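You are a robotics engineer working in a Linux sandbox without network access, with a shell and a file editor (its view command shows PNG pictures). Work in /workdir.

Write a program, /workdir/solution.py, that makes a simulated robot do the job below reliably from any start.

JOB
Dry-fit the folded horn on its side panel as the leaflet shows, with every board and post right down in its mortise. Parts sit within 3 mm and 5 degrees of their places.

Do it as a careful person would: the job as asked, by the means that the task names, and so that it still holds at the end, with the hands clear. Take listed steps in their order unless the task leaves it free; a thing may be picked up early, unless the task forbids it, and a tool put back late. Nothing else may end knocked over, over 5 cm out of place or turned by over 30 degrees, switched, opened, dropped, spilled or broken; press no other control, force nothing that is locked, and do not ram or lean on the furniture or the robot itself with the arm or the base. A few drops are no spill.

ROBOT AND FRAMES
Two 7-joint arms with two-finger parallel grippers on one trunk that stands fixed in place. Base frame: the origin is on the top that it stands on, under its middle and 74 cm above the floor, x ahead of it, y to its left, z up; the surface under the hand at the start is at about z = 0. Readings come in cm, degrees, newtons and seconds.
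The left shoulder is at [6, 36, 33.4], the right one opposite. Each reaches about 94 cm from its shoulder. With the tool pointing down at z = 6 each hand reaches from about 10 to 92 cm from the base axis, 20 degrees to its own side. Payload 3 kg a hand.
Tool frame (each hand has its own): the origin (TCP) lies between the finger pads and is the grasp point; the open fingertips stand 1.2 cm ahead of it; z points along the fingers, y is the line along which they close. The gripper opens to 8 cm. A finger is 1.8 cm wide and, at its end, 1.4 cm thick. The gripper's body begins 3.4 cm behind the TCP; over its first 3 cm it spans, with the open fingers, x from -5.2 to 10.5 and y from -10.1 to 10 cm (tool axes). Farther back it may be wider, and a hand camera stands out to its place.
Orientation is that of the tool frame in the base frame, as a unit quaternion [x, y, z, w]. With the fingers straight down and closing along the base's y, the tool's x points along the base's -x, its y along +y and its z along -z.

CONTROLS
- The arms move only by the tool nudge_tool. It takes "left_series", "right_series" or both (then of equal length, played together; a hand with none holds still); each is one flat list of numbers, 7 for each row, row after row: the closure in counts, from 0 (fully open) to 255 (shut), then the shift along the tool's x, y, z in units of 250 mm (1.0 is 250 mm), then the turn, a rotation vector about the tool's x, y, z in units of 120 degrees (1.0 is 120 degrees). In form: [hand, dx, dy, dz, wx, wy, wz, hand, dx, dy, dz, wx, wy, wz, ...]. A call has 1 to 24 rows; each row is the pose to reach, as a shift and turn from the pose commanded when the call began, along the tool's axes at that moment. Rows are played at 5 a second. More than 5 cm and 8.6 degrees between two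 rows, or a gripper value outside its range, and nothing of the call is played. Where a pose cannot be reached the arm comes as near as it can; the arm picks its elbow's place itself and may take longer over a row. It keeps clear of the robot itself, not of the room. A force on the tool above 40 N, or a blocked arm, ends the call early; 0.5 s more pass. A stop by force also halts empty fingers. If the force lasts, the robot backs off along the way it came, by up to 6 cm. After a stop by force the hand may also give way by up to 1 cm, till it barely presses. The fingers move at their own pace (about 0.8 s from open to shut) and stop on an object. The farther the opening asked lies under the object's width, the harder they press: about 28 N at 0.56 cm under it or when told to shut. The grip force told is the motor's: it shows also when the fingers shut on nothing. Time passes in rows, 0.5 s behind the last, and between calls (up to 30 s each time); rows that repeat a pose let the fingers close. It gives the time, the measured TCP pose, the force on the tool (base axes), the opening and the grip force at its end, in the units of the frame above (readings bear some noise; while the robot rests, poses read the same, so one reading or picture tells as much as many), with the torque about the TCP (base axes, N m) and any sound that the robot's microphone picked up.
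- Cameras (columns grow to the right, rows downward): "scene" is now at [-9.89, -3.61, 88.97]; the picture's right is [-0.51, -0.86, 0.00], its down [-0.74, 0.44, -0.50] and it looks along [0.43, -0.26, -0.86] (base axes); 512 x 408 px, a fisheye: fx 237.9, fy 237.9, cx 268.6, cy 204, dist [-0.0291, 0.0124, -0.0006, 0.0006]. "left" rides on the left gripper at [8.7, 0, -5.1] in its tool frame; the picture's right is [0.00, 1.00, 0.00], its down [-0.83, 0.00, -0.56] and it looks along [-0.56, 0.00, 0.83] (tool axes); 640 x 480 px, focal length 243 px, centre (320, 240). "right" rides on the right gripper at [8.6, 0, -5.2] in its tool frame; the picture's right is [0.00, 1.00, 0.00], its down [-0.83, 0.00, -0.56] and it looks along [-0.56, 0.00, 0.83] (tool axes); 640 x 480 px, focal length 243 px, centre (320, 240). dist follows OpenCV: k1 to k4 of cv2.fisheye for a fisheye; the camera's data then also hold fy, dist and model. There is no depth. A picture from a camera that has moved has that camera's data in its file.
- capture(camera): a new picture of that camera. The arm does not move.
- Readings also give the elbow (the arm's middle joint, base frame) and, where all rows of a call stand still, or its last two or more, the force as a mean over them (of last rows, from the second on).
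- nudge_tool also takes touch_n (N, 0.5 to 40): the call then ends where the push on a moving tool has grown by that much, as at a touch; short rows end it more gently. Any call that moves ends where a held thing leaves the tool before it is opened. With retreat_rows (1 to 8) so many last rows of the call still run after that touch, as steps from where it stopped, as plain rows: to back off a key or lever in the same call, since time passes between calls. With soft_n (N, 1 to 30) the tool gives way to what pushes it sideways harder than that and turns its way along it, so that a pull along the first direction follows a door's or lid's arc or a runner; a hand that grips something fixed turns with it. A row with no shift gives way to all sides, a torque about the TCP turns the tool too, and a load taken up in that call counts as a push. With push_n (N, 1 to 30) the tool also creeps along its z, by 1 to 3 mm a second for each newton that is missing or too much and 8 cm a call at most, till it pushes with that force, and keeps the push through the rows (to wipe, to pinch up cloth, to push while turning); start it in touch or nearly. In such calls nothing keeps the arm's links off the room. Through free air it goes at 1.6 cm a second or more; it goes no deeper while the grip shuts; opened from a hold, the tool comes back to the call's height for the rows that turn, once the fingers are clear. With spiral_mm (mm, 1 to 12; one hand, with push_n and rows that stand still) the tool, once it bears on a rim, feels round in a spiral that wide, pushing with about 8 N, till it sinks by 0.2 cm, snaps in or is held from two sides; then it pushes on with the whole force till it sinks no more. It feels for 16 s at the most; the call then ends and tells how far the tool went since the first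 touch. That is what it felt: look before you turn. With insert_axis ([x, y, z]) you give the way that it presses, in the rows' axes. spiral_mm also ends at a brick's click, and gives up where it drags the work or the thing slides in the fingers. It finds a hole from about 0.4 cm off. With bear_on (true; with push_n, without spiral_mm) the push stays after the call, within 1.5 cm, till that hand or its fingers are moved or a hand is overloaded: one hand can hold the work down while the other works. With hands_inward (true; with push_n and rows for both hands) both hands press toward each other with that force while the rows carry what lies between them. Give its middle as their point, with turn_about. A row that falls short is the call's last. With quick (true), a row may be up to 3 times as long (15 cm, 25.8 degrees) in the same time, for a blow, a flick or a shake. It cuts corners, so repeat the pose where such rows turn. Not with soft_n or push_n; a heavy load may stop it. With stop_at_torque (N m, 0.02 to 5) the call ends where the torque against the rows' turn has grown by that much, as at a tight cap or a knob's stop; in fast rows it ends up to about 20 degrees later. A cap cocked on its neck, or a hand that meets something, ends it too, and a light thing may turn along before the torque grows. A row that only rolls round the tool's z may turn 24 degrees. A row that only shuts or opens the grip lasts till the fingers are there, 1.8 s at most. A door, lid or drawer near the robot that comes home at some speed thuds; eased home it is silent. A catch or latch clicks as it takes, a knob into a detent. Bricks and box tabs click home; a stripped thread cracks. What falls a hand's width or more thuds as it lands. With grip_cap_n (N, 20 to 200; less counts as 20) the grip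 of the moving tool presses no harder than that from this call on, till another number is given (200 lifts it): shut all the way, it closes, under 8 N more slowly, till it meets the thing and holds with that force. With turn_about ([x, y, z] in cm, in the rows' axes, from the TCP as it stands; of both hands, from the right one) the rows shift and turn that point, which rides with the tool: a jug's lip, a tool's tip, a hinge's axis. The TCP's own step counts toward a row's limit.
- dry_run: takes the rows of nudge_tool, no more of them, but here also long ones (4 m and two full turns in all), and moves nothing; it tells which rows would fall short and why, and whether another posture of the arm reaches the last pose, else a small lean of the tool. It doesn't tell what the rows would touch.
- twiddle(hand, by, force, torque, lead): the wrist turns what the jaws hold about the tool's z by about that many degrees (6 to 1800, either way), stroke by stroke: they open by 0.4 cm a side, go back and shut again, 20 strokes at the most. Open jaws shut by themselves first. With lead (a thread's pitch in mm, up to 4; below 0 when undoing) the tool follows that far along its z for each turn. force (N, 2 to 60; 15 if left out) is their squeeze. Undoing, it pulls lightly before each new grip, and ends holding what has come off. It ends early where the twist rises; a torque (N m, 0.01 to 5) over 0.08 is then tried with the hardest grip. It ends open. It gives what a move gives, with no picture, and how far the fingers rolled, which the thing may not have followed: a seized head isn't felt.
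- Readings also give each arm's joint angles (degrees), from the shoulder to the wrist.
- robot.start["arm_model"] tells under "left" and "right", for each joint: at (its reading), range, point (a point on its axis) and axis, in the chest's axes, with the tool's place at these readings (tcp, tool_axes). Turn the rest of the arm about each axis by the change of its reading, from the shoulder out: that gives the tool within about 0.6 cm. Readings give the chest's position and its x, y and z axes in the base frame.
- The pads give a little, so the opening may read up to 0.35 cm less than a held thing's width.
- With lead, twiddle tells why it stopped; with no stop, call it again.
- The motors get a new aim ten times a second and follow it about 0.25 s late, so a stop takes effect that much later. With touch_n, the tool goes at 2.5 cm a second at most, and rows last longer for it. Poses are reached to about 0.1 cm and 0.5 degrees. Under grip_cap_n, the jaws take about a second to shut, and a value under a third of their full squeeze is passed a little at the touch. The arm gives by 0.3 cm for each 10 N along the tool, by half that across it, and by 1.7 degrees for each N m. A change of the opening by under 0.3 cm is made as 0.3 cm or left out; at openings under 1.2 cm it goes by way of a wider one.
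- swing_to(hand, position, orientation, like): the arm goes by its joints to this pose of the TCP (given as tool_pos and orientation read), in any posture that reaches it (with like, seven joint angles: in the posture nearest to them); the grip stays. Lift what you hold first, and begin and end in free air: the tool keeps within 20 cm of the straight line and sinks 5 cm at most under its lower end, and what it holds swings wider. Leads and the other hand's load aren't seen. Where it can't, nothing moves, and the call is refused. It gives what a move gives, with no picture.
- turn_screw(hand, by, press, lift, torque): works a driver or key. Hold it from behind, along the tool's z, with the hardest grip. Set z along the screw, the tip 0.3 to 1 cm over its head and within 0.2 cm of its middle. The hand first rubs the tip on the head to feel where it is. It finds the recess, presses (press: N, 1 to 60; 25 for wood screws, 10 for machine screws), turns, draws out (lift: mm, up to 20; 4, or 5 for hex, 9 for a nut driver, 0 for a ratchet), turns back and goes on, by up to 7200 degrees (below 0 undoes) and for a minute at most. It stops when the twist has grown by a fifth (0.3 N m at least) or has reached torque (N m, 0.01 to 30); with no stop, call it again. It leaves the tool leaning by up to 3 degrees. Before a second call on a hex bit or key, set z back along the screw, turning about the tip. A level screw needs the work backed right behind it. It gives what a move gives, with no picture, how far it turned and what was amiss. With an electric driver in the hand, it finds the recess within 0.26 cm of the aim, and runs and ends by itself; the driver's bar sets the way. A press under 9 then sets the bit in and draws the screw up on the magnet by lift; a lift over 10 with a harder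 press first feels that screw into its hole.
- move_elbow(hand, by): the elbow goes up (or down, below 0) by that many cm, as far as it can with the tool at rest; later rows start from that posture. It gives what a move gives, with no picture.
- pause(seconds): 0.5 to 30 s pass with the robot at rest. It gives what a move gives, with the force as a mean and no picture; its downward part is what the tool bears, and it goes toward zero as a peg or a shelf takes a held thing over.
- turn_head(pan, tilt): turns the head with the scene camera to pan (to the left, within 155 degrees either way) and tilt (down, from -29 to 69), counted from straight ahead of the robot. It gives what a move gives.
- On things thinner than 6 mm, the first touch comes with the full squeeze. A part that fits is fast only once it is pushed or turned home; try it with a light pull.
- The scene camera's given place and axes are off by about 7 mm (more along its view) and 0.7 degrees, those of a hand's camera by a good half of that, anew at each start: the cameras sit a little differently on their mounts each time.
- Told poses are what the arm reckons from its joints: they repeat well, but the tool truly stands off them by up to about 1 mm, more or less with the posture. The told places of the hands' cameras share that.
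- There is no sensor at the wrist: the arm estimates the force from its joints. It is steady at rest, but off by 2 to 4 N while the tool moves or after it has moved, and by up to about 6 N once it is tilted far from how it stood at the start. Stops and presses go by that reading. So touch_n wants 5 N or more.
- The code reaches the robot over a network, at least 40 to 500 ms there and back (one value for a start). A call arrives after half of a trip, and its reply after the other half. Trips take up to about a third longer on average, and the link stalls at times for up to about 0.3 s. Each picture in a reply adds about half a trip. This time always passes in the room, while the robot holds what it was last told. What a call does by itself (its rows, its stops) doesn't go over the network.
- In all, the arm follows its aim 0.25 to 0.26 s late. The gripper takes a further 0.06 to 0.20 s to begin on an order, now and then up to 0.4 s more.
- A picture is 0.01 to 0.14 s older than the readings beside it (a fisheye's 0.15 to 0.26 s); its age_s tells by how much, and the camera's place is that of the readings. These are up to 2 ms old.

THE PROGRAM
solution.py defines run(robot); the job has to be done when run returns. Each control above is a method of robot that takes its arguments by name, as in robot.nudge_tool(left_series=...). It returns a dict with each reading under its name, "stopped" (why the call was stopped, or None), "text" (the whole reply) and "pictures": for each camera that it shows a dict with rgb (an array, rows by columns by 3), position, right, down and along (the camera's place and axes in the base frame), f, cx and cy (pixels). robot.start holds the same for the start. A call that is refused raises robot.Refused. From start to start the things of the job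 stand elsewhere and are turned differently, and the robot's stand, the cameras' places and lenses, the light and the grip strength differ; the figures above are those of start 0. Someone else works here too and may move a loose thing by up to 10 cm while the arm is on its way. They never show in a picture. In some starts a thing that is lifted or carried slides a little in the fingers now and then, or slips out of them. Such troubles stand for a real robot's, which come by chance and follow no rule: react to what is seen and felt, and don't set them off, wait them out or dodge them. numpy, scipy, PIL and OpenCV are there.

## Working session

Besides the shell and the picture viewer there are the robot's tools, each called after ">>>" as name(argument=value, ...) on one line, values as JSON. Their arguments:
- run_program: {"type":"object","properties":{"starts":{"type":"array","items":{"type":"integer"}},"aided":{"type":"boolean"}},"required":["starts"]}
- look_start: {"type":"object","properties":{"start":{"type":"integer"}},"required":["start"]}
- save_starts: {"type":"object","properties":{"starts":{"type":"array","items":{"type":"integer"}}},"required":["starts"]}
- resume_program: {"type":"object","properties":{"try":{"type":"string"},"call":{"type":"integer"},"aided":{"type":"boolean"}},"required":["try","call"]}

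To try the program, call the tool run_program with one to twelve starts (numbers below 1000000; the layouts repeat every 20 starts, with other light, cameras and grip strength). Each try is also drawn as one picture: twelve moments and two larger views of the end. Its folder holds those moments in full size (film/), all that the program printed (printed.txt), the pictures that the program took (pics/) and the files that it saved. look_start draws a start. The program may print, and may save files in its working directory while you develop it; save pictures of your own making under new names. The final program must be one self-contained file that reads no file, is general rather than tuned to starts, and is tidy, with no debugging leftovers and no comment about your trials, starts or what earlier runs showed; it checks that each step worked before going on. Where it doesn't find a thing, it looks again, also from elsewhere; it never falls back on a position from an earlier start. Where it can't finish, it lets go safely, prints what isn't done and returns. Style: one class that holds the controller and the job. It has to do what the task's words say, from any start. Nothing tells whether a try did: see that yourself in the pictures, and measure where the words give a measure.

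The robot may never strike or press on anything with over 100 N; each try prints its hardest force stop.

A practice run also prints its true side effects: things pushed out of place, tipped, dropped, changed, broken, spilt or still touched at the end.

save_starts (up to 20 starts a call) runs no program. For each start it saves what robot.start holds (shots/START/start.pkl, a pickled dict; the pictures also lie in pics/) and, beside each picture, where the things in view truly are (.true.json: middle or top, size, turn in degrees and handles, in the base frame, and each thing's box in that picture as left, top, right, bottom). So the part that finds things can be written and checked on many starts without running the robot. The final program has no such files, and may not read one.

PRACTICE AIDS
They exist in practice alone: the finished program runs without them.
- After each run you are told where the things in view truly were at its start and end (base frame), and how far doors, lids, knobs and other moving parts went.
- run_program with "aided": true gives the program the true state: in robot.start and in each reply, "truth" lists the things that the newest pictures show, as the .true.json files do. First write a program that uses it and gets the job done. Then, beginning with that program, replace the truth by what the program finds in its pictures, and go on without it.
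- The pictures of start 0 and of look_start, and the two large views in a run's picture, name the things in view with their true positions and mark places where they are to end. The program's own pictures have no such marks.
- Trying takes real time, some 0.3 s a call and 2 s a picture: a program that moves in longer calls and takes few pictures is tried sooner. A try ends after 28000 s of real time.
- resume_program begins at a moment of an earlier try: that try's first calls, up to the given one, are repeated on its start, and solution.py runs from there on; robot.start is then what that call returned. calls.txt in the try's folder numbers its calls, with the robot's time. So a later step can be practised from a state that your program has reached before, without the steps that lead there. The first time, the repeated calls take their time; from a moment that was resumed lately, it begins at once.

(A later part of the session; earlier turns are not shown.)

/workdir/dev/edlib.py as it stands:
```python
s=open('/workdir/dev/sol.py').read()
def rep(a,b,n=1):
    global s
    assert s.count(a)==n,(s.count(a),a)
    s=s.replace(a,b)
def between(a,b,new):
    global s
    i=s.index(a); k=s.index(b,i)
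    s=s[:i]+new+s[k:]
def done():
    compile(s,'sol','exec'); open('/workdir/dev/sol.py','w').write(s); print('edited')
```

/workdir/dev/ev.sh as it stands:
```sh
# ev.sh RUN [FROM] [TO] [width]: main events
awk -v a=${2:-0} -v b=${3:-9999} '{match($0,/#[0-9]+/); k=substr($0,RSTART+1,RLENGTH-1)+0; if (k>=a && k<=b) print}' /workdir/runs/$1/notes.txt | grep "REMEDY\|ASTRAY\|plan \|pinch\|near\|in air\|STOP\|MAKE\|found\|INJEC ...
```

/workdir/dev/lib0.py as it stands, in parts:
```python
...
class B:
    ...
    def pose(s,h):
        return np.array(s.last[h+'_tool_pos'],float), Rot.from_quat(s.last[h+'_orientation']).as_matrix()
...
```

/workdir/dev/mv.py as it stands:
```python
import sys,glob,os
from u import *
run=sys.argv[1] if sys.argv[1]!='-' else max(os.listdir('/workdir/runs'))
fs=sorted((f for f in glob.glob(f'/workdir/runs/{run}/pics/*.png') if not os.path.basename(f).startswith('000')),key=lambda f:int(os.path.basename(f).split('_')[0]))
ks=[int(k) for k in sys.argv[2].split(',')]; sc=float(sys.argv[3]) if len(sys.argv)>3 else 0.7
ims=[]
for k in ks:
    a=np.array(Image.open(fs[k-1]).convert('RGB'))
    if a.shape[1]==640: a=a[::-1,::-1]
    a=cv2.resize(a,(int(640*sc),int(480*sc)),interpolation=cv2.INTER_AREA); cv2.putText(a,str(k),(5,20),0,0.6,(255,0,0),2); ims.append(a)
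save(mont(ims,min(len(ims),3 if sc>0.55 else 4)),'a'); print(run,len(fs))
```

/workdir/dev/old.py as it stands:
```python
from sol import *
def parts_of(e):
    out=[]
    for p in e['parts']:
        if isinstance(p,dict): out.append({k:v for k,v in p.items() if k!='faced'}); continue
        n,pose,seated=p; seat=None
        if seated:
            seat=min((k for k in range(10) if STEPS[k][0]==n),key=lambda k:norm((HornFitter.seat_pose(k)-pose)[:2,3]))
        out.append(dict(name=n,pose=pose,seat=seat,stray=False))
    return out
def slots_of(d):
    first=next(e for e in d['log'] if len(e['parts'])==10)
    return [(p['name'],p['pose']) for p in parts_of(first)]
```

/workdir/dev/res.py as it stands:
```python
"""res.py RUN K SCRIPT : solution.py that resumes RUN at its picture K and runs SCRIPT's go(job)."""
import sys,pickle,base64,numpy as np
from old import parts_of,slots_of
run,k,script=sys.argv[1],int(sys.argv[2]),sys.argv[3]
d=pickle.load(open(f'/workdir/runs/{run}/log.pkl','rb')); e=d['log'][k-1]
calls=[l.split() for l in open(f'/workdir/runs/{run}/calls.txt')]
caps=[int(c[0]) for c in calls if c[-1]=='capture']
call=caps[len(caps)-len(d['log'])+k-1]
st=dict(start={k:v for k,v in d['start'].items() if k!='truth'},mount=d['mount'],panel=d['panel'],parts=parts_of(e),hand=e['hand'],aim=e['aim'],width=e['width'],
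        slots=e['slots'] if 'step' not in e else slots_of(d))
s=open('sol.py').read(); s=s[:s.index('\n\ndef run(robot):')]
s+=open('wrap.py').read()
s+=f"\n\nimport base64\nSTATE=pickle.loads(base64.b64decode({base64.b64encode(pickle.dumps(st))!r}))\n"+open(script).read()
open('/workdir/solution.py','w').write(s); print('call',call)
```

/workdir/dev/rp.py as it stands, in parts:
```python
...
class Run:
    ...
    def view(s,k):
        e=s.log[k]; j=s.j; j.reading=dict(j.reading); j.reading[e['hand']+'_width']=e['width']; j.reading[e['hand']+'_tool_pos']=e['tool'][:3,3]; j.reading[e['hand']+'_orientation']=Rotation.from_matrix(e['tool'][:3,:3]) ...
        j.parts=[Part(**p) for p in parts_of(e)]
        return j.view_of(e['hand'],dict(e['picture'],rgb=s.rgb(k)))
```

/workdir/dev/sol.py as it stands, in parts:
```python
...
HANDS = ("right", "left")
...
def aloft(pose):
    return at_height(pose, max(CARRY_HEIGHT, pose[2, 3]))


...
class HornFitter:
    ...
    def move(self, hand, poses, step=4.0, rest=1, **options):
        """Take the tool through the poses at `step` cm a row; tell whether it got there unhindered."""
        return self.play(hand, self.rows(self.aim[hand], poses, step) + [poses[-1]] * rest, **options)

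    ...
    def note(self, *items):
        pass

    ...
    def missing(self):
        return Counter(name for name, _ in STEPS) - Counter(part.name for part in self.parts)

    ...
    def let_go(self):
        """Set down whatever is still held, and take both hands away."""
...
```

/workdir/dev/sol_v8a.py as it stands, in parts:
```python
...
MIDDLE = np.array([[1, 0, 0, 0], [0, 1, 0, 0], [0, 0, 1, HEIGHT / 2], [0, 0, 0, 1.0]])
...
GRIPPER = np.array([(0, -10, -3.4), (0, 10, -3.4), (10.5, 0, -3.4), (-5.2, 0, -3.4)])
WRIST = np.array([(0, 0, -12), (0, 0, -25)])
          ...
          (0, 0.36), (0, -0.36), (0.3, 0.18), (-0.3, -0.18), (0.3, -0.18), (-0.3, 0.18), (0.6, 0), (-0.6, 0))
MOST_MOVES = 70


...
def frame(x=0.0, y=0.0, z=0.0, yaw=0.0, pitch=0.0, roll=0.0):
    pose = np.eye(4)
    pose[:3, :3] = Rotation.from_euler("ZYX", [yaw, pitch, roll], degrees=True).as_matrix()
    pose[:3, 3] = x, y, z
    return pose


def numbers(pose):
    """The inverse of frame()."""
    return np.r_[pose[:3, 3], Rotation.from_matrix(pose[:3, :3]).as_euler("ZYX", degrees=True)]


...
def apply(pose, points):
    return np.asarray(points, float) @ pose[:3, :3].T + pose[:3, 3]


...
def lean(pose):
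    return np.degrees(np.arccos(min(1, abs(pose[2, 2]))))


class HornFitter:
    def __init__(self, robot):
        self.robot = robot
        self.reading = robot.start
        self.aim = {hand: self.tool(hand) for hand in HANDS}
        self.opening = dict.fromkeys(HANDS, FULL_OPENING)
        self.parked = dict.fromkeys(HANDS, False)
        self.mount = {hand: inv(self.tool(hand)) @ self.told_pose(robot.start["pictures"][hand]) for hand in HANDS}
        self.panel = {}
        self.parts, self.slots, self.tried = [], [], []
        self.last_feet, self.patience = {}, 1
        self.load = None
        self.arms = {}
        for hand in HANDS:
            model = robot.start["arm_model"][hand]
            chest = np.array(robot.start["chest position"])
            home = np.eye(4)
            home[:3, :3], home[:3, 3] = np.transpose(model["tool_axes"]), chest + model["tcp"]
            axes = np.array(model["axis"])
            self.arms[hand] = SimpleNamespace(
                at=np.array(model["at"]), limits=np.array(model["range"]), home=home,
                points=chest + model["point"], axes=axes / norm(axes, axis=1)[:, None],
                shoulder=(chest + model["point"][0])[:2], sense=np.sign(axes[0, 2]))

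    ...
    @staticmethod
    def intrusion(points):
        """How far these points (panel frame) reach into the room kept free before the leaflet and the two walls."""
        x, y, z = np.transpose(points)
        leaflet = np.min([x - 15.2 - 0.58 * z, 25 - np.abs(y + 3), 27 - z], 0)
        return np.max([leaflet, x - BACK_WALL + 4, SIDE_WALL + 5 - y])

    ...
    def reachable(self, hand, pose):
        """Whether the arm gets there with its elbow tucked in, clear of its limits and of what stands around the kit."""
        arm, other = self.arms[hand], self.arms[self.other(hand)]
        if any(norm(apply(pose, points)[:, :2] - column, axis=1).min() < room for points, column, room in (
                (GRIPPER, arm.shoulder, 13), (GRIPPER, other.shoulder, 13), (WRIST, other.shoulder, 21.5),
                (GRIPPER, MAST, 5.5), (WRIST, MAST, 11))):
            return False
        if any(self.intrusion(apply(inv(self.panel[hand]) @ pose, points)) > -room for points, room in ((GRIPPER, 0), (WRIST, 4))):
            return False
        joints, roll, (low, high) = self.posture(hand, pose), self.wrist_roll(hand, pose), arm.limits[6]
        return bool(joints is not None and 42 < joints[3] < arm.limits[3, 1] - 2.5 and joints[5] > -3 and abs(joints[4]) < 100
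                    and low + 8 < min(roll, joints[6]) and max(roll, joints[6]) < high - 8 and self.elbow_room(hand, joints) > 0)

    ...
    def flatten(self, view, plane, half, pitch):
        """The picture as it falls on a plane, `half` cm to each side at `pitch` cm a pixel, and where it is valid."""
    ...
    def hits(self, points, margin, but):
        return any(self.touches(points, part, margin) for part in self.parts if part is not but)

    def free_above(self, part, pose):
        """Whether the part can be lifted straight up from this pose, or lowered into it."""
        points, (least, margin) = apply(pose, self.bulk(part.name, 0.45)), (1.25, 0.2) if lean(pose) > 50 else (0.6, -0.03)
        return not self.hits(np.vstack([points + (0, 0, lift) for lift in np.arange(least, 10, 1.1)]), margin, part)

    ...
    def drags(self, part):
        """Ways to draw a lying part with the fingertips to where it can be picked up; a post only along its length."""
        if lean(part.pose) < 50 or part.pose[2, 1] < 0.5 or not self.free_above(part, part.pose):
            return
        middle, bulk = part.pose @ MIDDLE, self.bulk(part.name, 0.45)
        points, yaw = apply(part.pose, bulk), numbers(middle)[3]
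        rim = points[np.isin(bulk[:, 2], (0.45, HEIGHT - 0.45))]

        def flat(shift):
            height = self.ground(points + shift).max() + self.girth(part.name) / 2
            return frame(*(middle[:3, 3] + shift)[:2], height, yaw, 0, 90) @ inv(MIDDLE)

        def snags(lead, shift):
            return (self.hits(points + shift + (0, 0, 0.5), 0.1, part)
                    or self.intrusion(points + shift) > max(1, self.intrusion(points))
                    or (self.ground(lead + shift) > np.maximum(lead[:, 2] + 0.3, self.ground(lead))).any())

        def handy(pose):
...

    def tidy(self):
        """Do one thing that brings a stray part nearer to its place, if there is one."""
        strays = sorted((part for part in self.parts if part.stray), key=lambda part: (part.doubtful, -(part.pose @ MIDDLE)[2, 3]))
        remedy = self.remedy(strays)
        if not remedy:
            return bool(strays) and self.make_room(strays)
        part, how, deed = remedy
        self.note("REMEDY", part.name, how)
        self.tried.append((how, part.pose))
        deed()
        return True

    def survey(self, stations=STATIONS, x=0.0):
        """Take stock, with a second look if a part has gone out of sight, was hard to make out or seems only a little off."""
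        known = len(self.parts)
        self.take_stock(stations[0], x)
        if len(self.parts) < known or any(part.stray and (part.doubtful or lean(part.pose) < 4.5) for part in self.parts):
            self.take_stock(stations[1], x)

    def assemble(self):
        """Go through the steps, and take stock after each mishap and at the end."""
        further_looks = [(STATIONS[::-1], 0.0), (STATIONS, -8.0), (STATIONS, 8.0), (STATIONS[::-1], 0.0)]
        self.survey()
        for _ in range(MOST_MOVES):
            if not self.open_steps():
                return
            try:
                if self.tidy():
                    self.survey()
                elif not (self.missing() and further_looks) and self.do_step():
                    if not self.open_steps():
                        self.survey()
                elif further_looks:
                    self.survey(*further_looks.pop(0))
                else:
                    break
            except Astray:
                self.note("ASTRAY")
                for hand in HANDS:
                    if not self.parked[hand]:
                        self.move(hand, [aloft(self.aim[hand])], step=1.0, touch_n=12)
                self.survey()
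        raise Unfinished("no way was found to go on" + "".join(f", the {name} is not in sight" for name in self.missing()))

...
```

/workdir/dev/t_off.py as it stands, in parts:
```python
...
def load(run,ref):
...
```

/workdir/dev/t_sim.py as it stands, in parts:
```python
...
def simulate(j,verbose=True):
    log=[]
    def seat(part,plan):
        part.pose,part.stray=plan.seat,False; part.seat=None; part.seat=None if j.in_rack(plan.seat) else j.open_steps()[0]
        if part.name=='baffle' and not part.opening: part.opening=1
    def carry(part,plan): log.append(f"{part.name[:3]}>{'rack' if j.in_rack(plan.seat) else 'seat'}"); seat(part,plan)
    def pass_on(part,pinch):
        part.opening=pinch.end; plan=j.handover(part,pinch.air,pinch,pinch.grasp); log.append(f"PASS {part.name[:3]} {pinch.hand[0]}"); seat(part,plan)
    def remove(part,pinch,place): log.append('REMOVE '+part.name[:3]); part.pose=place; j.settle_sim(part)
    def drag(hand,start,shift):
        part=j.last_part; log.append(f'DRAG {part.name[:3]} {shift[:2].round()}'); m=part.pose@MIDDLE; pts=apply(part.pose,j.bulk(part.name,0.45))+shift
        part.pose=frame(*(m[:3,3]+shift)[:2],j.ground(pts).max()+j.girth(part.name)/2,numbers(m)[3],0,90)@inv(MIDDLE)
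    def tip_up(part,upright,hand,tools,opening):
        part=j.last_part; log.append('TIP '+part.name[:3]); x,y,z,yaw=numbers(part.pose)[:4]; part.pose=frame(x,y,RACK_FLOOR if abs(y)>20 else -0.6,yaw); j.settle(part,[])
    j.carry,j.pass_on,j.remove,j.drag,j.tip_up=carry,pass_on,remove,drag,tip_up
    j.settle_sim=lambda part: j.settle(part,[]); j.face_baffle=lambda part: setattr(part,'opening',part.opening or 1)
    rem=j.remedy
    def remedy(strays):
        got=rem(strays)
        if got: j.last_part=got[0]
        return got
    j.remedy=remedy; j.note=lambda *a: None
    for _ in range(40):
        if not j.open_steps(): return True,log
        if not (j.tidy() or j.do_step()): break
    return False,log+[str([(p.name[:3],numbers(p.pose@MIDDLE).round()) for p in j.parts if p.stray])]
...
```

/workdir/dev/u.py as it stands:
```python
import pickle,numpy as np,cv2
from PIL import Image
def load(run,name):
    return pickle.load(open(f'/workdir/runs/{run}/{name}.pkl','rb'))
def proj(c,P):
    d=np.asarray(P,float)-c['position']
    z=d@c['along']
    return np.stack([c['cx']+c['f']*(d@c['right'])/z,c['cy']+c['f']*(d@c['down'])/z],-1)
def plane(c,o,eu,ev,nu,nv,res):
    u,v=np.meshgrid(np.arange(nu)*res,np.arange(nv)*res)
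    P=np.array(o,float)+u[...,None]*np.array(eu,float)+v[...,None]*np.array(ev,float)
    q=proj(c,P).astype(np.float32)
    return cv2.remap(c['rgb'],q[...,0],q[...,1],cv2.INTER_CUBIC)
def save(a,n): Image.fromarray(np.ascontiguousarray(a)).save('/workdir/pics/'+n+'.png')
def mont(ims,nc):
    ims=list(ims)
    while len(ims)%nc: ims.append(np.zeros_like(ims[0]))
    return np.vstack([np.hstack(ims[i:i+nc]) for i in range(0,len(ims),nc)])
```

>>> run_program(starts=[120,122,123,124,125,126,127,131], aided=true)

```text
start 120: the program ran to its end; ended at 1905 s after 1061 calls; force stops 2, the hardest at 40 N; side effects: none; picture: runs/059_start120/film.png
truly, at the start (base frame, cm): spine board middle [39.0, 11.4, 5.0], turned 0.0 degrees; long divider middle [39.0, 4.2, 5.0], turned 0.0 degrees; medium divider middle [39.0, -48.2, 5.0], turned 0.0 degrees; short divider middle [34.0, -44.6, 5.0], turned 0.0 degrees; deflector board middle [34.0, 0.6, 5.0], turned 0.0 degrees; baffle board middle [39.0, -51.8, 5.0], turned 0.0 degrees; end board middle [39.0, 7.8, 5.0], turned 0.0 degrees; end board middle [39.0, -55.4, 5.0], turned 0.0 degrees; beech brace post middle [46.0, 0.6, 5.0], turned 90.0 degrees; beech brace post middle [46.0, -44.6, 5.0], turned 90.0 degrees; leaflet middle [62.9, -22.7, 13.3], turned -89.0 degrees; ceramic resistor middle [47.5, 26.0, 1.5], turned -90.0 degrees; ceramic resistor middle [41.8, 26.0, 1.5], turned -90.0 degrees; red capacitor middle [47.6, 34.0, 2.5], turned -90.0 degrees; mortised side panel middle [39.0, -22.0, 0.8], turned -90.0 degrees; terminal plug middle [36.1, 26.0, 1.7], turned -90.0 degrees
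truly, at the end (base frame, cm): spine board middle [48.9, -22.0, 5.3], turned 90.0 degrees; long divider middle [37.9, -16.0, 5.3], turned 0.0 degrees; medium divider middle [41.4, -19.8, 5.3], turned 5.0 degrees; short divider middle [35.6, -25.5, 5.3], turned -175.0 degrees; deflector board middle [45.2, -32.0, 5.3], turned 45.0 degrees; baffle board middle [39.4, 11.4, 4.9], turned 0.0 degrees; end board middle [39.0, 7.8, 5.0], turned 0.0 degrees; end board middle [39.0, -55.4, 5.0], turned 0.0 degrees; beech brace post middle [42.6, -12.1, 5.3], turned -14.0 degrees; beech brace post middle [48.0, -39.3, 2.3], turned -180.0 degrees; crossover board middle [39.0, 57.0, 2.7], turned -90.0 degrees; leaflet middle [63.8, 57.0, 13.3], turned -90.0 degrees; large copper coil middle [47.0, 79.0, 1.3], turned 90.0 degrees
Stopped: no way was found to go on. Not fitted: post, baffle, end board, end board.
[212s #36] INJECT medium divider 8

start 122: the program ran to its end; ended at 1233 s after 747 calls; force stops 1, the hardest at 40 N; side effects: none; picture: runs/059_start122/film.png
truly, at the start (base frame, cm): spine board middle [29.0, 16.4, 5.0], turned 0.0 degrees; long divider middle [29.0, 9.2, 5.0], turned 0.0 degrees; medium divider middle [29.0, -43.2, 5.0], turned 0.0 degrees; short divider middle [24.0, -39.6, 5.0], turned 0.0 degrees; deflector board middle [24.0, 5.6, 5.0], turned 0.0 degrees; baffle board middle [29.0, -46.8, 5.0], turned 0.0 degrees; end board middle [29.0, 12.8, 5.0], turned 0.0 degrees; end board middle [29.0, -50.4, 5.0], turned 0.0 degrees; beech brace post middle [36.0, 5.6, 5.0], turned 90.0 degrees; beech brace post middle [36.0, -39.6, 5.0], turned 90.0 degrees; leaflet middle [54.3, -14.0, 13.3], turned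 -90.0 degrees; ceramic resistor middle [37.5, 31.0, 1.5], turned -90.0 degrees; ceramic resistor middle [31.8, 31.0, 1.5], turned -90.0 degrees; red capacitor middle [37.6, 39.0, 2.5], turned -90.0 degrees
truly, at the end (base frame, cm): spine board middle [38.9, -17.0, 5.3], turned 90.0 degrees; long divider middle [27.9, -11.1, 5.3], turned 0.0 degrees; medium divider middle [31.2, -15.0, 5.3], turned 5.0 degrees; short divider middle [25.5, -20.6, 5.3], turned 5.0 degrees; deflector board middle [35.1, -27.2, 5.3], turned 45.0 degrees; baffle board middle [19.2, -12.7, 5.3], turned -90.0 degrees; end board middle [29.0, -30.9, 5.3], turned 0.0 degrees; end board middle [29.0, -3.2, 5.3], turned 0.0 degrees; beech brace post middle [32.5, -7.1, 5.3], turned 90.0 degrees; beech brace post middle [23.5, -26.0, 5.3], turned 121.0 degrees; leaflet middle [53.9, 62.0, 13.3], turned -90.0 degrees; crossover board middle [29.0, 62.0, 2.7], turned -90.0 degrees; red capacitor middle [37.6, 39.0, 2.5], turned -90.0 degrees; yellow capacitor middle [31.9, 39.0, 2.2], turned -90.0 degrees
All boards and posts are down in their mortises.
[202s #36] INJECT medium divider 9

start 123: the program ran to its end; ended at 702 s after 419 calls; force stops 0; side effects: none; picture: runs/059_start123/film.png
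truly, at the start (base frame, cm): spine board middle [39.0, 26.4, 5.0], turned 0.0 degrees; long divider middle [39.0, 19.2, 5.0], turned 0.0 degrees; medium divider middle [39.0, -33.2, 5.0], turned 0.0 degrees; short divider middle [34.0, -29.6, 5.0], turned 0.0 degrees; deflector board middle [34.0, 15.6, 5.0], turned 0.0 degrees; baffle board middle [39.0, -36.8, 5.0], turned 0.0 degrees; end board middle [39.0, 22.8, 5.0], turned 0.0 degrees; end board middle [39.0, -40.4, 5.0], turned 0.0 degrees; beech brace post middle [46.0, 15.6, 5.0], turned 90.0 degrees; beech brace post middle [46.0, -29.6, 5.0], turned 90.0 degrees; leaflet middle [63.8, -5.1, 13.3], turned -93.0 degrees; ceramic resistor middle [47.5, 41.0, 1.5], turned -90.0 degrees; ceramic resistor middle [41.8, 41.0, 1.5], turned -90.0 degrees; terminal plug middle [36.1, 41.0, 1.7], turned -90.0 degrees; red capacitor middle [47.6, 49.0, 2.5], turned -90.0 degrees; yellow capacitor middle [41.9, 49.0, 2.2], turned -90.0 degrees
truly, at the end (base frame, cm): spine board middle [48.9, -7.0, 5.3], turned 90.0 degrees; long divider middle [38.0, -1.0, 5.3], turned 0.0 degrees; medium divider middle [41.3, -4.9, 5.3], turned 5.0 degrees; short divider middle [35.5, -10.6, 5.3], turned 5.0 degrees; deflector board middle [45.1, -17.1, 5.3], turned 45.0 degrees; baffle board middle [29.2, -2.7, 5.3], turned -90.0 degrees; end board middle [39.1, 6.8, 5.3], turned 0.0 degrees; end board middle [39.0, -20.9, 5.3], turned 0.0 degrees; beech brace post middle [33.6, -16.0, 5.3], turned 91.0 degrees; beech brace post middle [42.6, 2.9, 5.3], turned 89.0 degrees; blue capacitor middle [36.0, 49.0, 2.0], turned -90.0 degrees; yellow capacitor middle [41.9, 49.0, 2.2], turned -90.0 degrees; crossover board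 middle [39.0, 72.0, 2.7], turned -90.0 degrees; cartridge fuse middle [30.3, 49.0, 1.8], turned -90.0 degrees; red capacitor middle [47.6, 49.0, 2.5], turned -90.0 degrees; leaflet middle [63.9, 72.0, 13.3], turned -90.0 degrees
All boards and posts are down in their mortises.
[209s #36] INJECT medium divider 7

start 124: the program ran to its end; ended at 1510 s after 780 calls; force stops 0; side effects: none; picture: runs/059_start124/film.png
truly, at the start (base frame, cm): spine board middle [39.0, 6.4, 5.0], turned 0.0 degrees; long divider middle [39.0, -0.8, 5.0], turned 0.0 degrees; medium divider middle [39.0, -53.2, 5.0], turned 0.0 degrees; short divider middle [34.0, -49.6, 5.0], turned 0.0 degrees; deflector board middle [34.0, -4.4, 5.0], turned 0.0 degrees; baffle board middle [39.0, -56.8, 5.0], turned 0.0 degrees; end board middle [39.0, 2.8, 5.0], turned 0.0 degrees; end board middle [39.0, -60.4, 5.0], turned 0.0 degrees; beech brace post middle [46.0, -4.4, 5.0], turned 90.0 degrees; beech brace post middle [46.0, -49.6, 5.0], turned 90.0 degrees; leaflet middle [63.0, -30.2, 13.3], turned -89.0 degrees; mortised side panel middle [39.0, -27.0, 0.8], turned -90.0 degrees; ceramic resistor middle [47.5, 21.0, 1.5], turned -90.0 degrees; ceramic resistor middle [41.8, 21.0, 1.5], turned -90.0 degrees; red capacitor middle [47.6, 29.0, 2.5], turned -90.0 degrees; yellow capacitor middle [41.9, 29.0, 2.2], turned -90.0 degrees
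truly, at the end (base frame, cm): spine board middle [48.8, -27.0, 5.3], turned 90.0 degrees; long divider middle [37.9, -21.1, 5.3], turned 180.0 degrees; medium divider middle [41.2, -24.9, 5.3], turned 5.0 degrees; short divider middle [35.5, -30.6, 5.3], turned 5.0 degrees; deflector board middle [45.1, -37.1, 5.3], turned 45.0 degrees; baffle board middle [29.1, -22.8, 5.3], turned -90.0 degrees; end board middle [38.9, -13.2, 5.3], turned 0.0 degrees; end board middle [39.0, -40.9, 5.3], turned 0.0 degrees; beech brace post middle [33.4, -36.0, 5.3], turned -76.0 degrees; beech brace post middle [42.4, -17.1, 5.3], turned 88.0 degrees; crossover board middle [39.0, 52.0, 2.7], turned -90.0 degrees; large copper coil middle [47.0, 74.0, 1.3], turned 90.0 degrees; leaflet middle [63.9, 52.0, 13.3], turned -90.0 degrees
All boards and posts are down in their mortises.
[185s #30] INJECT long divider 10

start 125: the program ran to its end; ended at 688 s after 403 calls; force stops 0; side effects: none; picture: runs/059_start125/film.png
truly, at the start (base frame, cm): spine board middle [34.0, 21.4, 5.0], turned 0.0 degrees; long divider middle [34.0, 14.2, 5.0], turned 0.0 degrees; medium divider middle [34.0, -38.2, 5.0], turned 0.0 degrees; short divider middle [29.0, -34.6, 5.0], turned 0.0 degrees; deflector board middle [29.0, 10.6, 5.0], turned 0.0 degrees; baffle board middle [34.0, -41.8, 5.0], turned 0.0 degrees; end board middle [34.0, 17.8, 5.0], turned 0.0 degrees; end board middle [34.0, -45.4, 5.0], turned 0.0 degrees; beech brace post middle [41.0, 10.6, 5.0], turned 90.0 degrees; beech brace post middle [41.0, -34.6, 5.0], turned 90.0 degrees; leaflet middle [59.2, -5.2, 13.3], turned -90.0 degrees; ceramic resistor middle [42.5, 36.0, 1.5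], turned -90.0 degrees; mortised side panel middle [34.0, -12.0, 0.8], turned -90.0 degrees; red capacitor middle [42.6, 44.0, 2.5], turned -90.0 degrees
truly, at the end (base frame, cm): spine board middle [43.9, -12.0, 5.3], turned 90.0 degrees; long divider middle [32.9, -6.0, 5.3], turned 0.0 degrees; medium divider middle [36.3, -9.9, 5.3], turned 5.0 degrees; short divider middle [30.5, -15.6, 5.3], turned 5.0 degrees; deflector board middle [40.2, -22.1, 5.3], turned 44.0 degrees; baffle board middle [24.2, -7.7, 5.3], turned -90.0 degrees; end board middle [34.1, 1.9, 5.3], turned 0.0 degrees; end board middle [34.0, -25.9, 5.3], turned 0.0 degrees; beech brace post middle [28.5, -21.0, 5.3], turned 91.0 degrees; beech brace post middle [37.5, -2.1, 5.3], turned 89.0 degrees; leaflet middle [58.8, 67.0, 13.3], turned -90.0 degrees; crossover board middle [34.0, 67.0, 2.7], turned -90.0 degrees; yellow capacitor middle [36.8, 44.0, 2.2], turned -90.0 degrees; red capacitor middle [42.6, 44.0, 2.5], turned -90.0 degrees; blue capacitor middle [31.0, 44.0, 2.0], turned -90.0 degrees; cartridge fuse middle [25.3, 44.0, 1.8], turned -90.0 degrees
All boards and posts are down in their mortises.
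[291s #48] INJECT deflector 8

start 126: the program ran to its end; ended at 1640 s after 829 calls; force stops 1, the hardest at 40 N; side effects: none; picture: runs/059_start126/film.png
truly, at the start (base frame, cm): spine board middle [29.0, 16.4, 5.0], turned 0.0 degrees; long divider middle [29.0, 9.2, 5.0], turned 0.0 degrees; medium divider middle [29.0, -43.2, 5.0], turned 0.0 degrees; short divider middle [24.0, -39.6, 5.0], turned 0.0 degrees; deflector board middle [24.0, 5.6, 5.0], turned 0.0 degrees; baffle board middle [29.0, -46.8, 5.0], turned 0.0 degrees; end board middle [29.0, 12.8, 5.0], turned 0.0 degrees; end board middle [29.0, -50.4, 5.0], turned 0.0 degrees; beech brace post middle [36.0, 5.6, 5.0], turned 90.0 degrees; beech brace post middle [36.0, -39.6, 5.0], turned 90.0 degrees; leaflet middle [54.7, -16.2, 13.3], turned -91.0 degrees; ceramic resistor middle [37.5, 31.0, 1.5], turned -90.0 degrees; mortised side panel middle [29.0, -17.0, 0.8], turned -90.0 degrees; ceramic resistor middle [31.8, 31.0, 1.5], turned -90.0 degrees
truly, at the end (base frame, cm): spine board middle [38.9, -17.0, 5.3], turned 90.0 degrees; long divider middle [28.0, -11.1, 5.3], turned 0.0 degrees; medium divider middle [31.3, -14.9, 5.3], turned -175.0 degrees; short divider middle [25.6, -20.6, 5.3], turned -175.0 degrees; deflector board middle [35.1, -27.2, 5.3], turned 45.0 degrees; baffle board middle [19.2, -12.7, 5.3], turned -90.0 degrees; end board middle [29.0, -30.9, 5.3], turned 0.0 degrees; end board middle [29.0, -3.2, 5.3], turned 0.0 degrees; beech brace post middle [23.5, -26.0, 5.3], turned 90.0 degrees; beech brace post middle [32.5, -7.1, 5.3], turned 3.0 degrees; leaflet middle [53.9, 62.0, 13.3], turned -90.0 degrees; crossover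 board middle [29.0, 62.0, 2.7], turned -90.0 degrees; red capacitor middle [37.6, 39.0, 2.5], turned -90.0 degrees; yellow capacitor middle [31.9, 39.0, 2.2], turned -90.0 degrees; large copper coil middle [37.0, 84.0, 1.3], turned 90.0 degrees
All boards and posts are down in their mortises.
[232s #36] INJECT medium divider 11

start 127: the program ran to its end; ended at 1468 s after 721 calls; force stops 0; side effects: none; picture: runs/059_start127/film.png
truly, at the start (base frame, cm): spine board middle [34.0, 6.4, 5.0], turned 0.0 degrees; long divider middle [34.0, -0.8, 5.0], turned 0.0 degrees; medium divider middle [34.0, -53.2, 5.0], turned 0.0 degrees; short divider middle [29.0, -49.6, 5.0], turned 0.0 degrees; deflector board middle [29.0, -4.4, 5.0], turned 0.0 degrees; baffle board middle [34.0, -56.8, 5.0], turned 0.0 degrees; end board middle [34.0, 2.8, 5.0], turned 0.0 degrees; end board middle [34.0, -60.4, 5.0], turned 0.0 degrees; beech brace post middle [41.0, -4.4, 5.0], turned 90.0 degrees; beech brace post middle [41.0, -49.6, 5.0], turned 90.0 degrees; leaflet middle [59.1, -27.7, 13.3], turned -92.0 degrees; mortised side panel middle [34.0, -27.0, 0.8], turned -90.0 degrees; ceramic resistor middle [42.5, 21.0, 1.5], turned -90.0 degrees; ceramic resistor middle [36.8, 21.0, 1.5], turned -90.0 degrees; red capacitor middle [42.6, 29.0, 2.5], turned -90.0 degrees
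truly, at the end (base frame, cm): spine board middle [43.8, -26.9, 5.3], turned 90.0 degrees; long divider middle [32.9, -21.0, 5.3], turned 0.0 degrees; medium divider middle [36.2, -24.9, 5.3], turned 5.0 degrees; short divider middle [30.5, -30.6, 5.3], turned -175.0 degrees; deflector board middle [40.1, -37.1, 5.3], turned 45.0 degrees; baffle board middle [34.2, 6.4, 4.9], turned 0.0 degrees; end board middle [34.0, 2.8, 5.0], turned 0.0 degrees; end board middle [34.0, -60.4, 5.0], turned 0.0 degrees; beech brace post middle [37.5, -17.1, 5.3], turned 89.0 degrees; beech brace post middle [48.3, -46.1, 1.7], turned -127.0 degrees; leaflet middle [58.8, 52.0, 13.3], turned -90.0 degrees; crossover board middle [34.0, 52.0, 2.7], turned -90.0 degrees; large copper coil middle [42.0, 74.0, 1.3], turned 90.0 degrees
Stopped: no way was found to go on. Not fitted: post, baffle, end board, end board.
[200s #36] INJECT medium divider 8

start 131: the program ran to its end; ended at 667 s after 398 calls; force stops 0; side effects: none; picture: runs/059_start131/film.png
truly, at the start (base frame, cm): spine board middle [29.0, 26.4, 5.0], turned 0.0 degrees; long divider middle [29.0, 19.2, 5.0], turned 0.0 degrees; medium divider middle [29.0, -33.2, 5.0], turned 0.0 degrees; short divider middle [24.0, -29.6, 5.0], turned 0.0 degrees; deflector board middle [24.0, 15.6, 5.0], turned 0.0 degrees; baffle board middle [29.0, -36.8, 5.0], turned 0.0 degrees; end board middle [29.0, 22.8, 5.0], turned 0.0 degrees; end board middle [29.0, -40.4, 5.0], turned 0.0 degrees; beech brace post middle [36.0, 15.6, 5.0], turned 90.0 degrees; beech brace post middle [36.0, -29.6, 5.0], turned 90.0 degrees; leaflet middle [54.4, -15.7, 13.3], turned -89.0 degrees; ceramic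 resistor middle [37.5, 41.0, 1.5], turned -90.0 degrees; red capacitor middle [37.6, 49.0, 2.5], turned -90.0 degrees; yellow capacitor middle [31.9, 49.0, 2.2], turned -90.0 degrees; mortised side panel middle [29.0, -7.0, 0.8], turned -90.0 degrees; leaflet middle [53.9, 72.0, 13.3], turned -90.0 degrees
truly, at the end (base frame, cm): spine board middle [38.9, -7.0, 5.3], turned 90.0 degrees; long divider middle [27.9, -1.0, 5.3], turned 0.0 degrees; medium divider middle [31.3, -4.9, 5.3], turned 5.0 degrees; short divider middle [25.4, -10.6, 5.3], turned 5.0 degrees; deflector board middle [35.1, -17.1, 5.3], turned 45.0 degrees; baffle board middle [19.1, -2.7, 5.3], turned -90.0 degrees; end board middle [29.0, 6.8, 5.3], turned 0.0 degrees; end board middle [29.0, -20.8, 5.3], turned 0.0 degrees; beech brace post middle [23.5, -16.0, 5.3], turned 91.0 degrees; beech brace post middle [32.5, 2.9, 5.3], turned 90.0 degrees; leaflet middle [53.9, 72.0, 13.3], turned -90.0 degrees; red capacitor middle [37.6, 49.0, 2.5], turned -90.0 degrees; crossover board middle [29.0, 72.0, 2.7], turned -90.0 degrees; ceramic resistor middle [37.5, 41.0, 1.5], turned -90.0 degrees
All boards and posts are down in their mortises.
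[222s #36] INJECT medium divider 8
```

```bash
cd /workdir/dev; for r in 120 127; do echo == $r; ./ev.sh 059_start$r | grep -v "found\|SLID\|near\|in air" | cut -c1-75 | awk 'NR>3' | head -40; grep "found post" ../runs/059_start$r/notes.txt | tail -2 | cut -c1-100; done; python3 - <<'EOF'
import pickle
for r in (120,127): print(len(pickle.load(open(f'/workdir/runs/059_start{r}/log.pkl','rb'))['log']))
EOF
```

```text
== 120
[#36] INJECT medium divider 8
[#36] STOP right fly INJECTED DROP
[#36] ASTRAY
[#47] MAKE ROOM baffle
[#49] plan baffle right (180, 180, (0.0), 0, 2.7)
[#64] REMEDY medium divider ('drag', 7, True)
[#64] STOP right drag row 11 (right hand): touch
[#64] STOP right drag row 3 (right hand): touch
[#75] REMEDY short divider ('drag', 1, True)
[#75] STOP right drag row 8 (right hand): touch
[#75] STOP right drag row 3 (right hand): touch
[#75] STOP right drag row 3 (right hand): the force on the tool passed its 
[#86] REMEDY short divider ('drag', 1, False)
[#86] STOP right drag row 9 (right hand): touch
[#86] STOP right drag row 3 (right hand): touch
[#97] REMEDY short divider ('drag', 0, True)
[#97] STOP left drag row 13 (left hand): touch
[#97] STOP left drag row 4 (left hand): touch
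[#108] REMEDY short divider ('pinch', 'left', (-2.0), (-5.0), (1.0), (-0.0)
[#108] pinch short divider left [ -6.52 -16.37 1.41 175.87 11.94 -3.08]
[#111] pinched -0.14 7.41
[#113] plan short divider right (0, 180, (3.0), 0, 2.7)
[#128] REMEDY medium divider ('drag', 6, True)
[#128] STOP right drag row 9 (right hand): touch
[#128] STOP right drag row 3 (right hand): touch
[#128] STOP right drag row 3 (right hand): the force on the tool passed its
[#139] REMEDY medium divider ('pinch', 'right', (4.0), (-9.0), (-1.0), (0.0
[#139] pinch medium divider right [ 12.82 -27.79 1.27 -7.59 23.77 -0.07]
[#142] pinched -0.01 7.41
[#144] plan medium divider left (180, 180, (2.5), 0, 2.7)
[#161] plan short divider right (0, 0, (0.0), 0, 2.7)
[#167] plan deflector right (0, 0, (0.0), 0, 2.7)
[#173] plan post left (300, 0, 0, 0, 2.7)
[#173] STOP left fly row 9 (left hand): the held thing left the tool
[#173] ASTRAY
[#184] MAKE ROOM deflector
[#186] plan deflector right (0, 0, (0.0), 0, 2.7)
[#190] MAKE ROOM short divider
[#192] plan short divider right (0, 180, (-2.0), 0, 2.7)
[#196] MAKE ROOM medium divider
[1847s #305] found post [  9.   -17.36   0.77  -0.14  -0.01  93.15] 0.8
[1890s #317] found post [  9.02 -17.38   0.81  -0.35   0.01  92.78] 0.79
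== 127
[#36] INJECT medium divider 8
[#36] STOP right fly INJECTED DROP
[#36] ASTRAY
[#47] MAKE ROOM baffle
[#49] plan baffle right (0, 0, (0.0), 0, 2.7)
[#64] REMEDY medium divider ('drag', 3, True)
[#64] STOP right drag row 13 (right hand): touch
[#64] STOP right drag row 4 (right hand): touch
[#75] REMEDY medium divider ('drag', 3, True)
[#75] STOP right drag row 15 (right hand): touch
[#75] STOP right drag row 3 (right hand): touch
[#86] REMEDY medium divider ('pinch', 'right', (1.0), (-6.0), (-1.0), (-0.0
[#86] pinch medium divider right [ 2.26 -18.74 1.94 1.92 11.93 9.9 ]
[#89] pinched 0.01 7.44
[#91] plan medium divider left (180, 180, (2.5), 0, 2.7)
[#106] REMEDY short divider ('drag', 0, True)
[#106] STOP right drag row 8 (right hand): touch
[#106] STOP right drag row 3 (right hand): touch
[#117] REMEDY short divider ('drag', 0, True)
[#117] STOP left drag row 10 (left hand): touch
[#117] STOP left drag row 4 (left hand): touch
[#128] REMEDY short divider ('drag', 0, True)
[#128] STOP left drag row 10 (left hand): touch
[#128] STOP left drag row 8 (left hand): touch
[#139] REMEDY short divider ('pinch', 'right', (1.0), (-5.0), (-1.0), (-0.0
[#139] pinch short divider right [ 2.53 -16.28 1.49 1.17 11.95 3.71]
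[#142] pinched -0.11 7.4
[#144] plan short divider left (180, 0, (4.0), 0, 2.7)
[#161] plan deflector right (0, 0, (0.0), 0, 2.7)
[#167] plan post left (300, 0, 0, 0, 2.7)
[1368s #205] found post [  14.3   -19.06    0.43 -175.59   -0.34  102.83] 0.79
[1432s #217] found post [ 14.28 -19.06   0.35 -89.26  77.03  -2.8 ] 0.76
317
217
```

```bash
cd /workdir/dev; python3 - <<'EOF'
import pickle,glob,numpy as np
from rp import *
for run in ('059_start120','059_start127','059_start131'):
    r=Run(run); P=r.j.panel['left']
    t=next(t for e in r.log[1:] for t in e['truth'] if t['name']=='leaflet' and abs(t['centre'][1]-P[1,3])<20)
    print(apply(inv(P),t['centre']).round(1),{k:v for k,v in t.items() if k not in('box','centre')})
ims=[]
for k in (12,13,15,16,17,19):
    v=r.view(k); plane=r.j.panel[r.log[k]['hand']]@frame(24.9,0,11.8,0,-60)
    im,valid=r.j.flatten(v,plane,(18,32),0.2); ims.append(np.uint8(np.clip(im*(0.4+0.6*valid[...,None]),0,255)).transpose(1,0,2)[::-1,::-1])
save(mont(ims,3),'a')
EOF
```

```text
[23.8 -1.  11.8] {'name': 'leaflet', 'size': [42.0, 19.3, 26.5], 'yaw': -89.0, 'tilt': 0, 'foot_top_z': [0.0, 26.5]}
[25.2 -0.8 11.8] {'name': 'leaflet', 'size': [42.0, 19.3, 26.5], 'yaw': -92.0, 'tilt': 0, 'foot_top_z': [0.0, 26.5]}
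[25.4 -8.8 11.9] {'name': 'leaflet', 'size': [42.0, 19.3, 26.5], 'yaw': -89.0, 'tilt': 0, 'foot_top_z': [0.0, 26.5]}
```

View /workdir/pics/a.png

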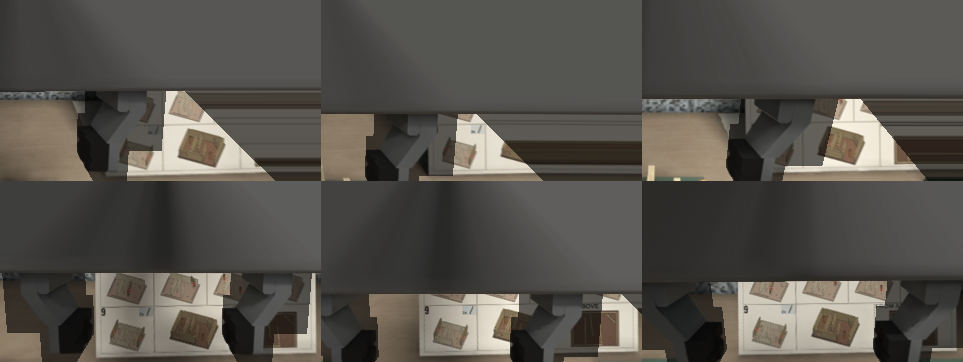

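```bash
cd /workdir/dev; cat > e.py <<'EOF'
from edlib import *
rep('''MOST_MOVES = 70
''','''# How far the gripper may ease the leaflet back if a fallen part can be reached in no other way.
LEAFLET_GIVE = 2.2
MOST_MOVES = 70
''')
rep('''        self.last_feet, self.patience = {}, 1
''','''        self.last_feet, self.patience, self.give = {}, 1, 0.0
''')
rep('''    def intrusion(points):
''','''    def intrusion(points, give=0.0):
''')
rep('''        return np.max([leaflet, x''','''        return np.max([leaflet - give, x''')
rep('''        if any(self.intrusion(apply(inv(self.panel[hand]) @ pose, points)) > -room for points, room in ((GRIPPER, 0), (WRIST, 4))):
            return False
''','''        local = inv(self.panel[hand]) @ pose
        if self.intrusion(apply(local, GRIPPER), self.give) > 0 or self.intrusion(apply(local, WRIST)) > -4:
            return False
''')
rep('''    def tidy(self):
        """Do one thing that brings a stray part nearer to its place, if there is one."""
''','''    def tidy(self, give=0.0):
        """Do one thing that brings a stray part nearer to its place, if there is one."""
        self.give = give
''')
rep('''                    self.survey(*further_looks.pop(0))
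''','''                    self.survey(*further_looks.pop(0))
                elif self.tidy(LEAFLET_GIVE):
                    self.survey()
''')
done()
EOF
python3 e.py; sed -i 's/if not (j.tidy() or j.do_step()): break/if not (j.tidy() or j.do_step() or (log.append("GIVE") or j.tidy(LEAFLET_GIVE))): break/' t_sim.py
(timeout 400 python3 t_sim.py 059_start120 -1 > d1.txt 2>&1 &); timeout 400 python3 t_sim.py 059_start127 -1; while pgrep -f t_sim.py >/dev/null; do sleep 2; done; cat d1.txt
```

```text
edited
True ['GIVE', 'DRAG pos [ 0. -8.]', 'DRAG pos [ 0. -2.]', 'REMOVE pos', 'PASS pos l', 'pos>seat', 'baf>seat', 'end>seat', 'end>seat'] 255
False ['GIVE', "[('pos', array([  9., -17.,   1.,  -0.,  -0.,  93.]))]"] 2
```

```bash
cd /workdir/dev; cat > e.py <<'EOF'
from edlib import *
rep('''        if lean(part.pose) < 50 or part.pose[2, 1] < 0.5 or not self.free_above(part, part.pose):
            return
        middle, bulk = part.pose @ MIDDLE, self.bulk(part.name, 0.45)
        points, yaw = apply(part.pose, bulk), numbers(middle)[3]
''','''        middle, bulk = part.pose @ MIDDLE, self.bulk(part.name, 0.45)
        points, yaw = apply(part.pose, bulk), numbers(middle)[3]
        covered = any(self.hits(points + (0, 0, lift), -0.05, part) for lift in (1.25, 2.0, 2.75))
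        if lean(part.pose) < 50 or part.pose[2, 1] < 0.5 or covered:
            return
''')
done()
EOF
python3 e.py; timeout 400 python3 t_sim.py 059_start120 -1; cat xk.py | head -30; grep -n "plan " ../runs/053_start200/notes.txt 2>/dev/null | head -3; grep "plan " ../runs/059_start127/notes.txt | head -3
```

```text
edited
True ['GIVE', 'DRAG pos [-0. -2.]', 'GIVE', 'PASS pos r', 'baf>seat', 'end>seat', 'end>seat'] 43
def go(job):
    hand="right"
    def show(tag):
        r=job.robot.capture(camera=hand)
        print(tag,round(job.width(hand),2),numbers(inv(job.panel[hand])@job.tool(hand)@DOWN),np.array(job.reading[hand+"_wrist_force"]),[(t['name'][:3],t['centre'],t['tilt']) for t in r['truth'] if t['name'][:3] in('end','baf') and t['centre'][1]>0])
    job.opening[hand]=0.0
    show('start')
    job.move(hand,[job.tool(hand)]); show('relaxed')
    job.grip(hand,1.34); show('opened')
    for k in range(5):
        job.move(hand,[raised(job.aim[hand],0.6)],step=0.6,rest=0); show('up')
[129s #24] plan spine right (0, 0, (0.0), 0, 2.7)
[164s #30] plan long divider right (0, 0, (-0.5), 0, 2.7)
[200s #36] plan medium divider right (0, 0, (0.0), 0, 2.7)
```

```bash
cd /workdir/dev; cat > xv.py <<'EOF'
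def go(job):
    job.survey()
    for _ in range(9):
        if not any(p.stray for p in job.parts): break
        try:
            if not job.tidy(LEAFLET_GIVE): print("no remedy"); break
        except Astray:
            job.note("ASTRAY")
            for hand in HANDS:
                if not job.parked[hand]: job.move(hand,[aloft(job.aim[hand])],step=1.0,touch_n=12)
        job.survey()
    print([p.name for p in job.parts if p.stray], job.missing())
    job.let_go()
EOF
cp sol.py sol_v8b.py; grep -n "plan post" ../runs/059_start127/notes.txt | cut -c1-60; python3 res.py 059_start127 171 xv.py
```

```text
290:[1156s #167] plan post left (300, 0, 0, 0, 2.7)
call 607
```

>>> resume_program(try="059_start127", call=607, aided=true)

```text
start 127: the program ran to its end; ended at 1630 s after 223 calls; force stops 4, the hardest at 40 N; side effects: none; picture: runs/060_start127/film.png
truly, at the start (base frame, cm): spine board middle [34.0, 6.4, 5.0], turned 0.0 degrees; long divider middle [34.0, -0.8, 5.0], turned 0.0 degrees; medium divider middle [34.0, -53.2, 5.0], turned 0.0 degrees; short divider middle [29.0, -49.6, 5.0], turned 0.0 degrees; deflector board middle [29.0, -4.4, 5.0], turned 0.0 degrees; baffle board middle [34.0, -56.8, 5.0], turned 0.0 degrees; end board middle [34.0, 2.8, 5.0], turned 0.0 degrees; end board middle [34.0, -60.4, 5.0], turned 0.0 degrees; beech brace post middle [41.0, -4.4, 5.0], turned 90.0 degrees; beech brace post middle [41.0, -49.6, 5.0], turned 90.0 degrees; leaflet middle [59.1, -27.7, 13.3], turned -92.0 degrees; mortised side panel middle [34.0, -27.0, 0.8], turned -90.0 degrees; ceramic resistor middle [42.5, 21.0, 1.5], turned -90.0 degrees; ceramic resistor middle [36.8, 21.0, 1.5], turned -90.0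 degrees; red capacitor middle [42.6, 29.0, 2.5], turned -90.0 degrees
truly, at the end (base frame, cm): spine board middle [43.8, -26.9, 5.3], turned 90.0 degrees; long divider middle [32.9, -21.0, 5.3], turned 0.0 degrees; medium divider middle [36.2, -24.9, 5.3], turned 5.0 degrees; short divider middle [30.5, -30.6, 5.3], turned -175.0 degrees; deflector board middle [40.1, -37.1, 5.3], turned 45.0 degrees; baffle board middle [34.2, 6.4, 4.9], turned 0.0 degrees; end board middle [34.0, 2.8, 5.0], turned 0.0 degrees; end board middle [34.0, -60.4, 5.0], turned 0.0 degrees; beech brace post middle [37.5, -17.1, 5.3], turned 89.0 degrees; beech brace post middle [49.2, -47.7, 0.9], turned -179.0 degrees; leaflet middle [58.8, 52.0, 13.3], turned -90.0 degrees; crossover board middle [34.0, 52.0, 2.7], turned -90.0 degrees; large copper coil middle [42.0, 74.0, 1.3], turned 90.0 degrees
no remedy
['post'] Counter()
```

```bash
cd /workdir/dev; ./ev.sh 060_start127 | grep -v "found" | cut -c1-95 | head -24; grep "dragging" ../runs/060_start127/notes.txt | head -14 | sed 's/ \+/ /g' | cut -c1-130;  grep "found post" ../runs/060_start127/notes.txt | cut -c1-70 | sed 's/ \+/ /g' | head -8; python3 mv.py 060_start127 1,12,24,36 0.5
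```

```text
[#11] REMEDY post ('drag', 1, True)
[#11] STOP right drag row 10 (right hand): touch
[#11] STOP right drag row 3 (right hand): touch
[#22] REMEDY post ('drag', 1, True)
[#22] STOP right drag row 13 (right hand): touch
[#22] STOP right drag row 4 (right hand): touch
[#22] STOP right drag row 2 (right hand): the force on the tool passed its limit at 40 N (the r
[#33] REMEDY post ('drag', 1, False)
[#33] STOP right drag row 12 (right hand): touch
[#33] STOP right drag row 4 (right hand): touch
[#33] STOP right drag row 3 (right hand): the force on the tool passed its limit at 40 N (the r
[#44] REMEDY post ('drag', 1, True)
[#44] STOP right drag row 12 (right hand): touch
[#44] STOP right drag row 4 (right hand): touch
[#44] STOP right drag row 3 (right hand): the force on the tool passed its limit at 40 N (the r
[#55] REMEDY post ('drag', 1, False)
[#55] STOP right drag row 12 (right hand): touch
[#55] STOP right drag row 4 (right hand): touch
[#55] STOP right drag row 3 (right hand): the force on the tool passed its limit at 40 N (the r
[1223s #11] dragging {} [ 14.02 -15.88 11.14 -0.01 -0. -0.34] [ 0.7 0.5 -0.1] [-0.08 0.08 0.33]
[1228s #11] dragging {'touch_n': 10} [ 13.96 -15.85 3.13 0.11 -0.11 0.23] [ 0.9 -0.5 0.6] [0.12 0.13 0.29]
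[1231s #11] dragging {'touch_n': 7} [ 13.97 -15.86 1.89 -0.01 -0.57 0.12] [-1.4 0. 2.3] [ 0.03 -0.03 0.33]
[1232s #11] dragging {'touch_n': 7} [ 14.02 -15.88 1.94 -0.12 -0.46 0.12] [-0.1 -0.9 1.9] [0.14 0.1 0.19]
[1233s #11] dragging {} [ 14.04 -15.86 1.83 -0.12 -0.46 0. ] [ 0.4 -1.7 8.9] [0.09 0.03 0.26]
[1235s #11] dragging {} [ 14.17 -19.83 1.53 -0.12 -0.34 0.23] [-0.7 -0.9 1. ] [0.03 0.04 0.23]
[1236s #11] dragging {} [ 14.06 -19.8 1.44 -0.12 -0.34 0.23] [-0.7 -1.5 1.8] [ 0.14 -0.06 0.27]
[1237s #11] dragging {} [ 14.06 -19.8 1.44 -0.12 -0.34 0.23] [-0.8 -1.7 1.7] [ 0.16 -0.06 0.25]
[1239s #11] dragging {} [ 14.12 -19.76 5.94 -0.01 0.11 0.34] [ 0.8 -1.1 0.1] [0.17 0.04 0.12]
[1240s #11] dragging {} [ 14.17 -19.73 17.89 -0.01 0. 0.23] [ 0.9 -1.3 0.8] [0.13 0.09 0.07]
[1299s #22] dragging {} [12.03 -8.86 32.45 -0.01 0.23 0.34] [ 0. -1.1 2.3] [0.07 0.01 0.34]
[1301s #22] dragging {} [ 14.85 -16.44 10.96 0.22 0.23 0.34] [0.1 0.4 1.6] [-0.07 0.05 0.28]
[1306s #22] dragging {'touch_n': 10} [ 14.99 -16.65 2.97 -0.35 -0. -0.23] [-0.1 -0.3 0.8] [-0.11 -0.01 0.33]
[1309s #22] dragging {'touch_n': 7} [ 14.98 -16.7 1.44 -0.24 -0.57 -0.34] [-0.9 -1.2 2.1] [ 0.04 -0.14 0.13]
[1212s #11] found post [ 14.09 -19.13 0.64 -76.81 73.98 -169.5
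[1272s #22] found post [ 15.01 -19.81 -0.48 91.1 88.7 -0.26] 0.8
[1349s #33] found post [ 15.06 -19.92 -0.58 93.88 89.1 -176.9
[1427s #44] found post [ 15.13 -20.23 -0.45 -85.31 88. 4.51] 0.7
[1513s #55] found post [ 15.12 -20.55 -0.54 92.83 89.54 2.34] 0.7
[1594s #66] found post [ 15.23 -20.68 -0.58 -179.06 0. 88.6
060_start127 67
```

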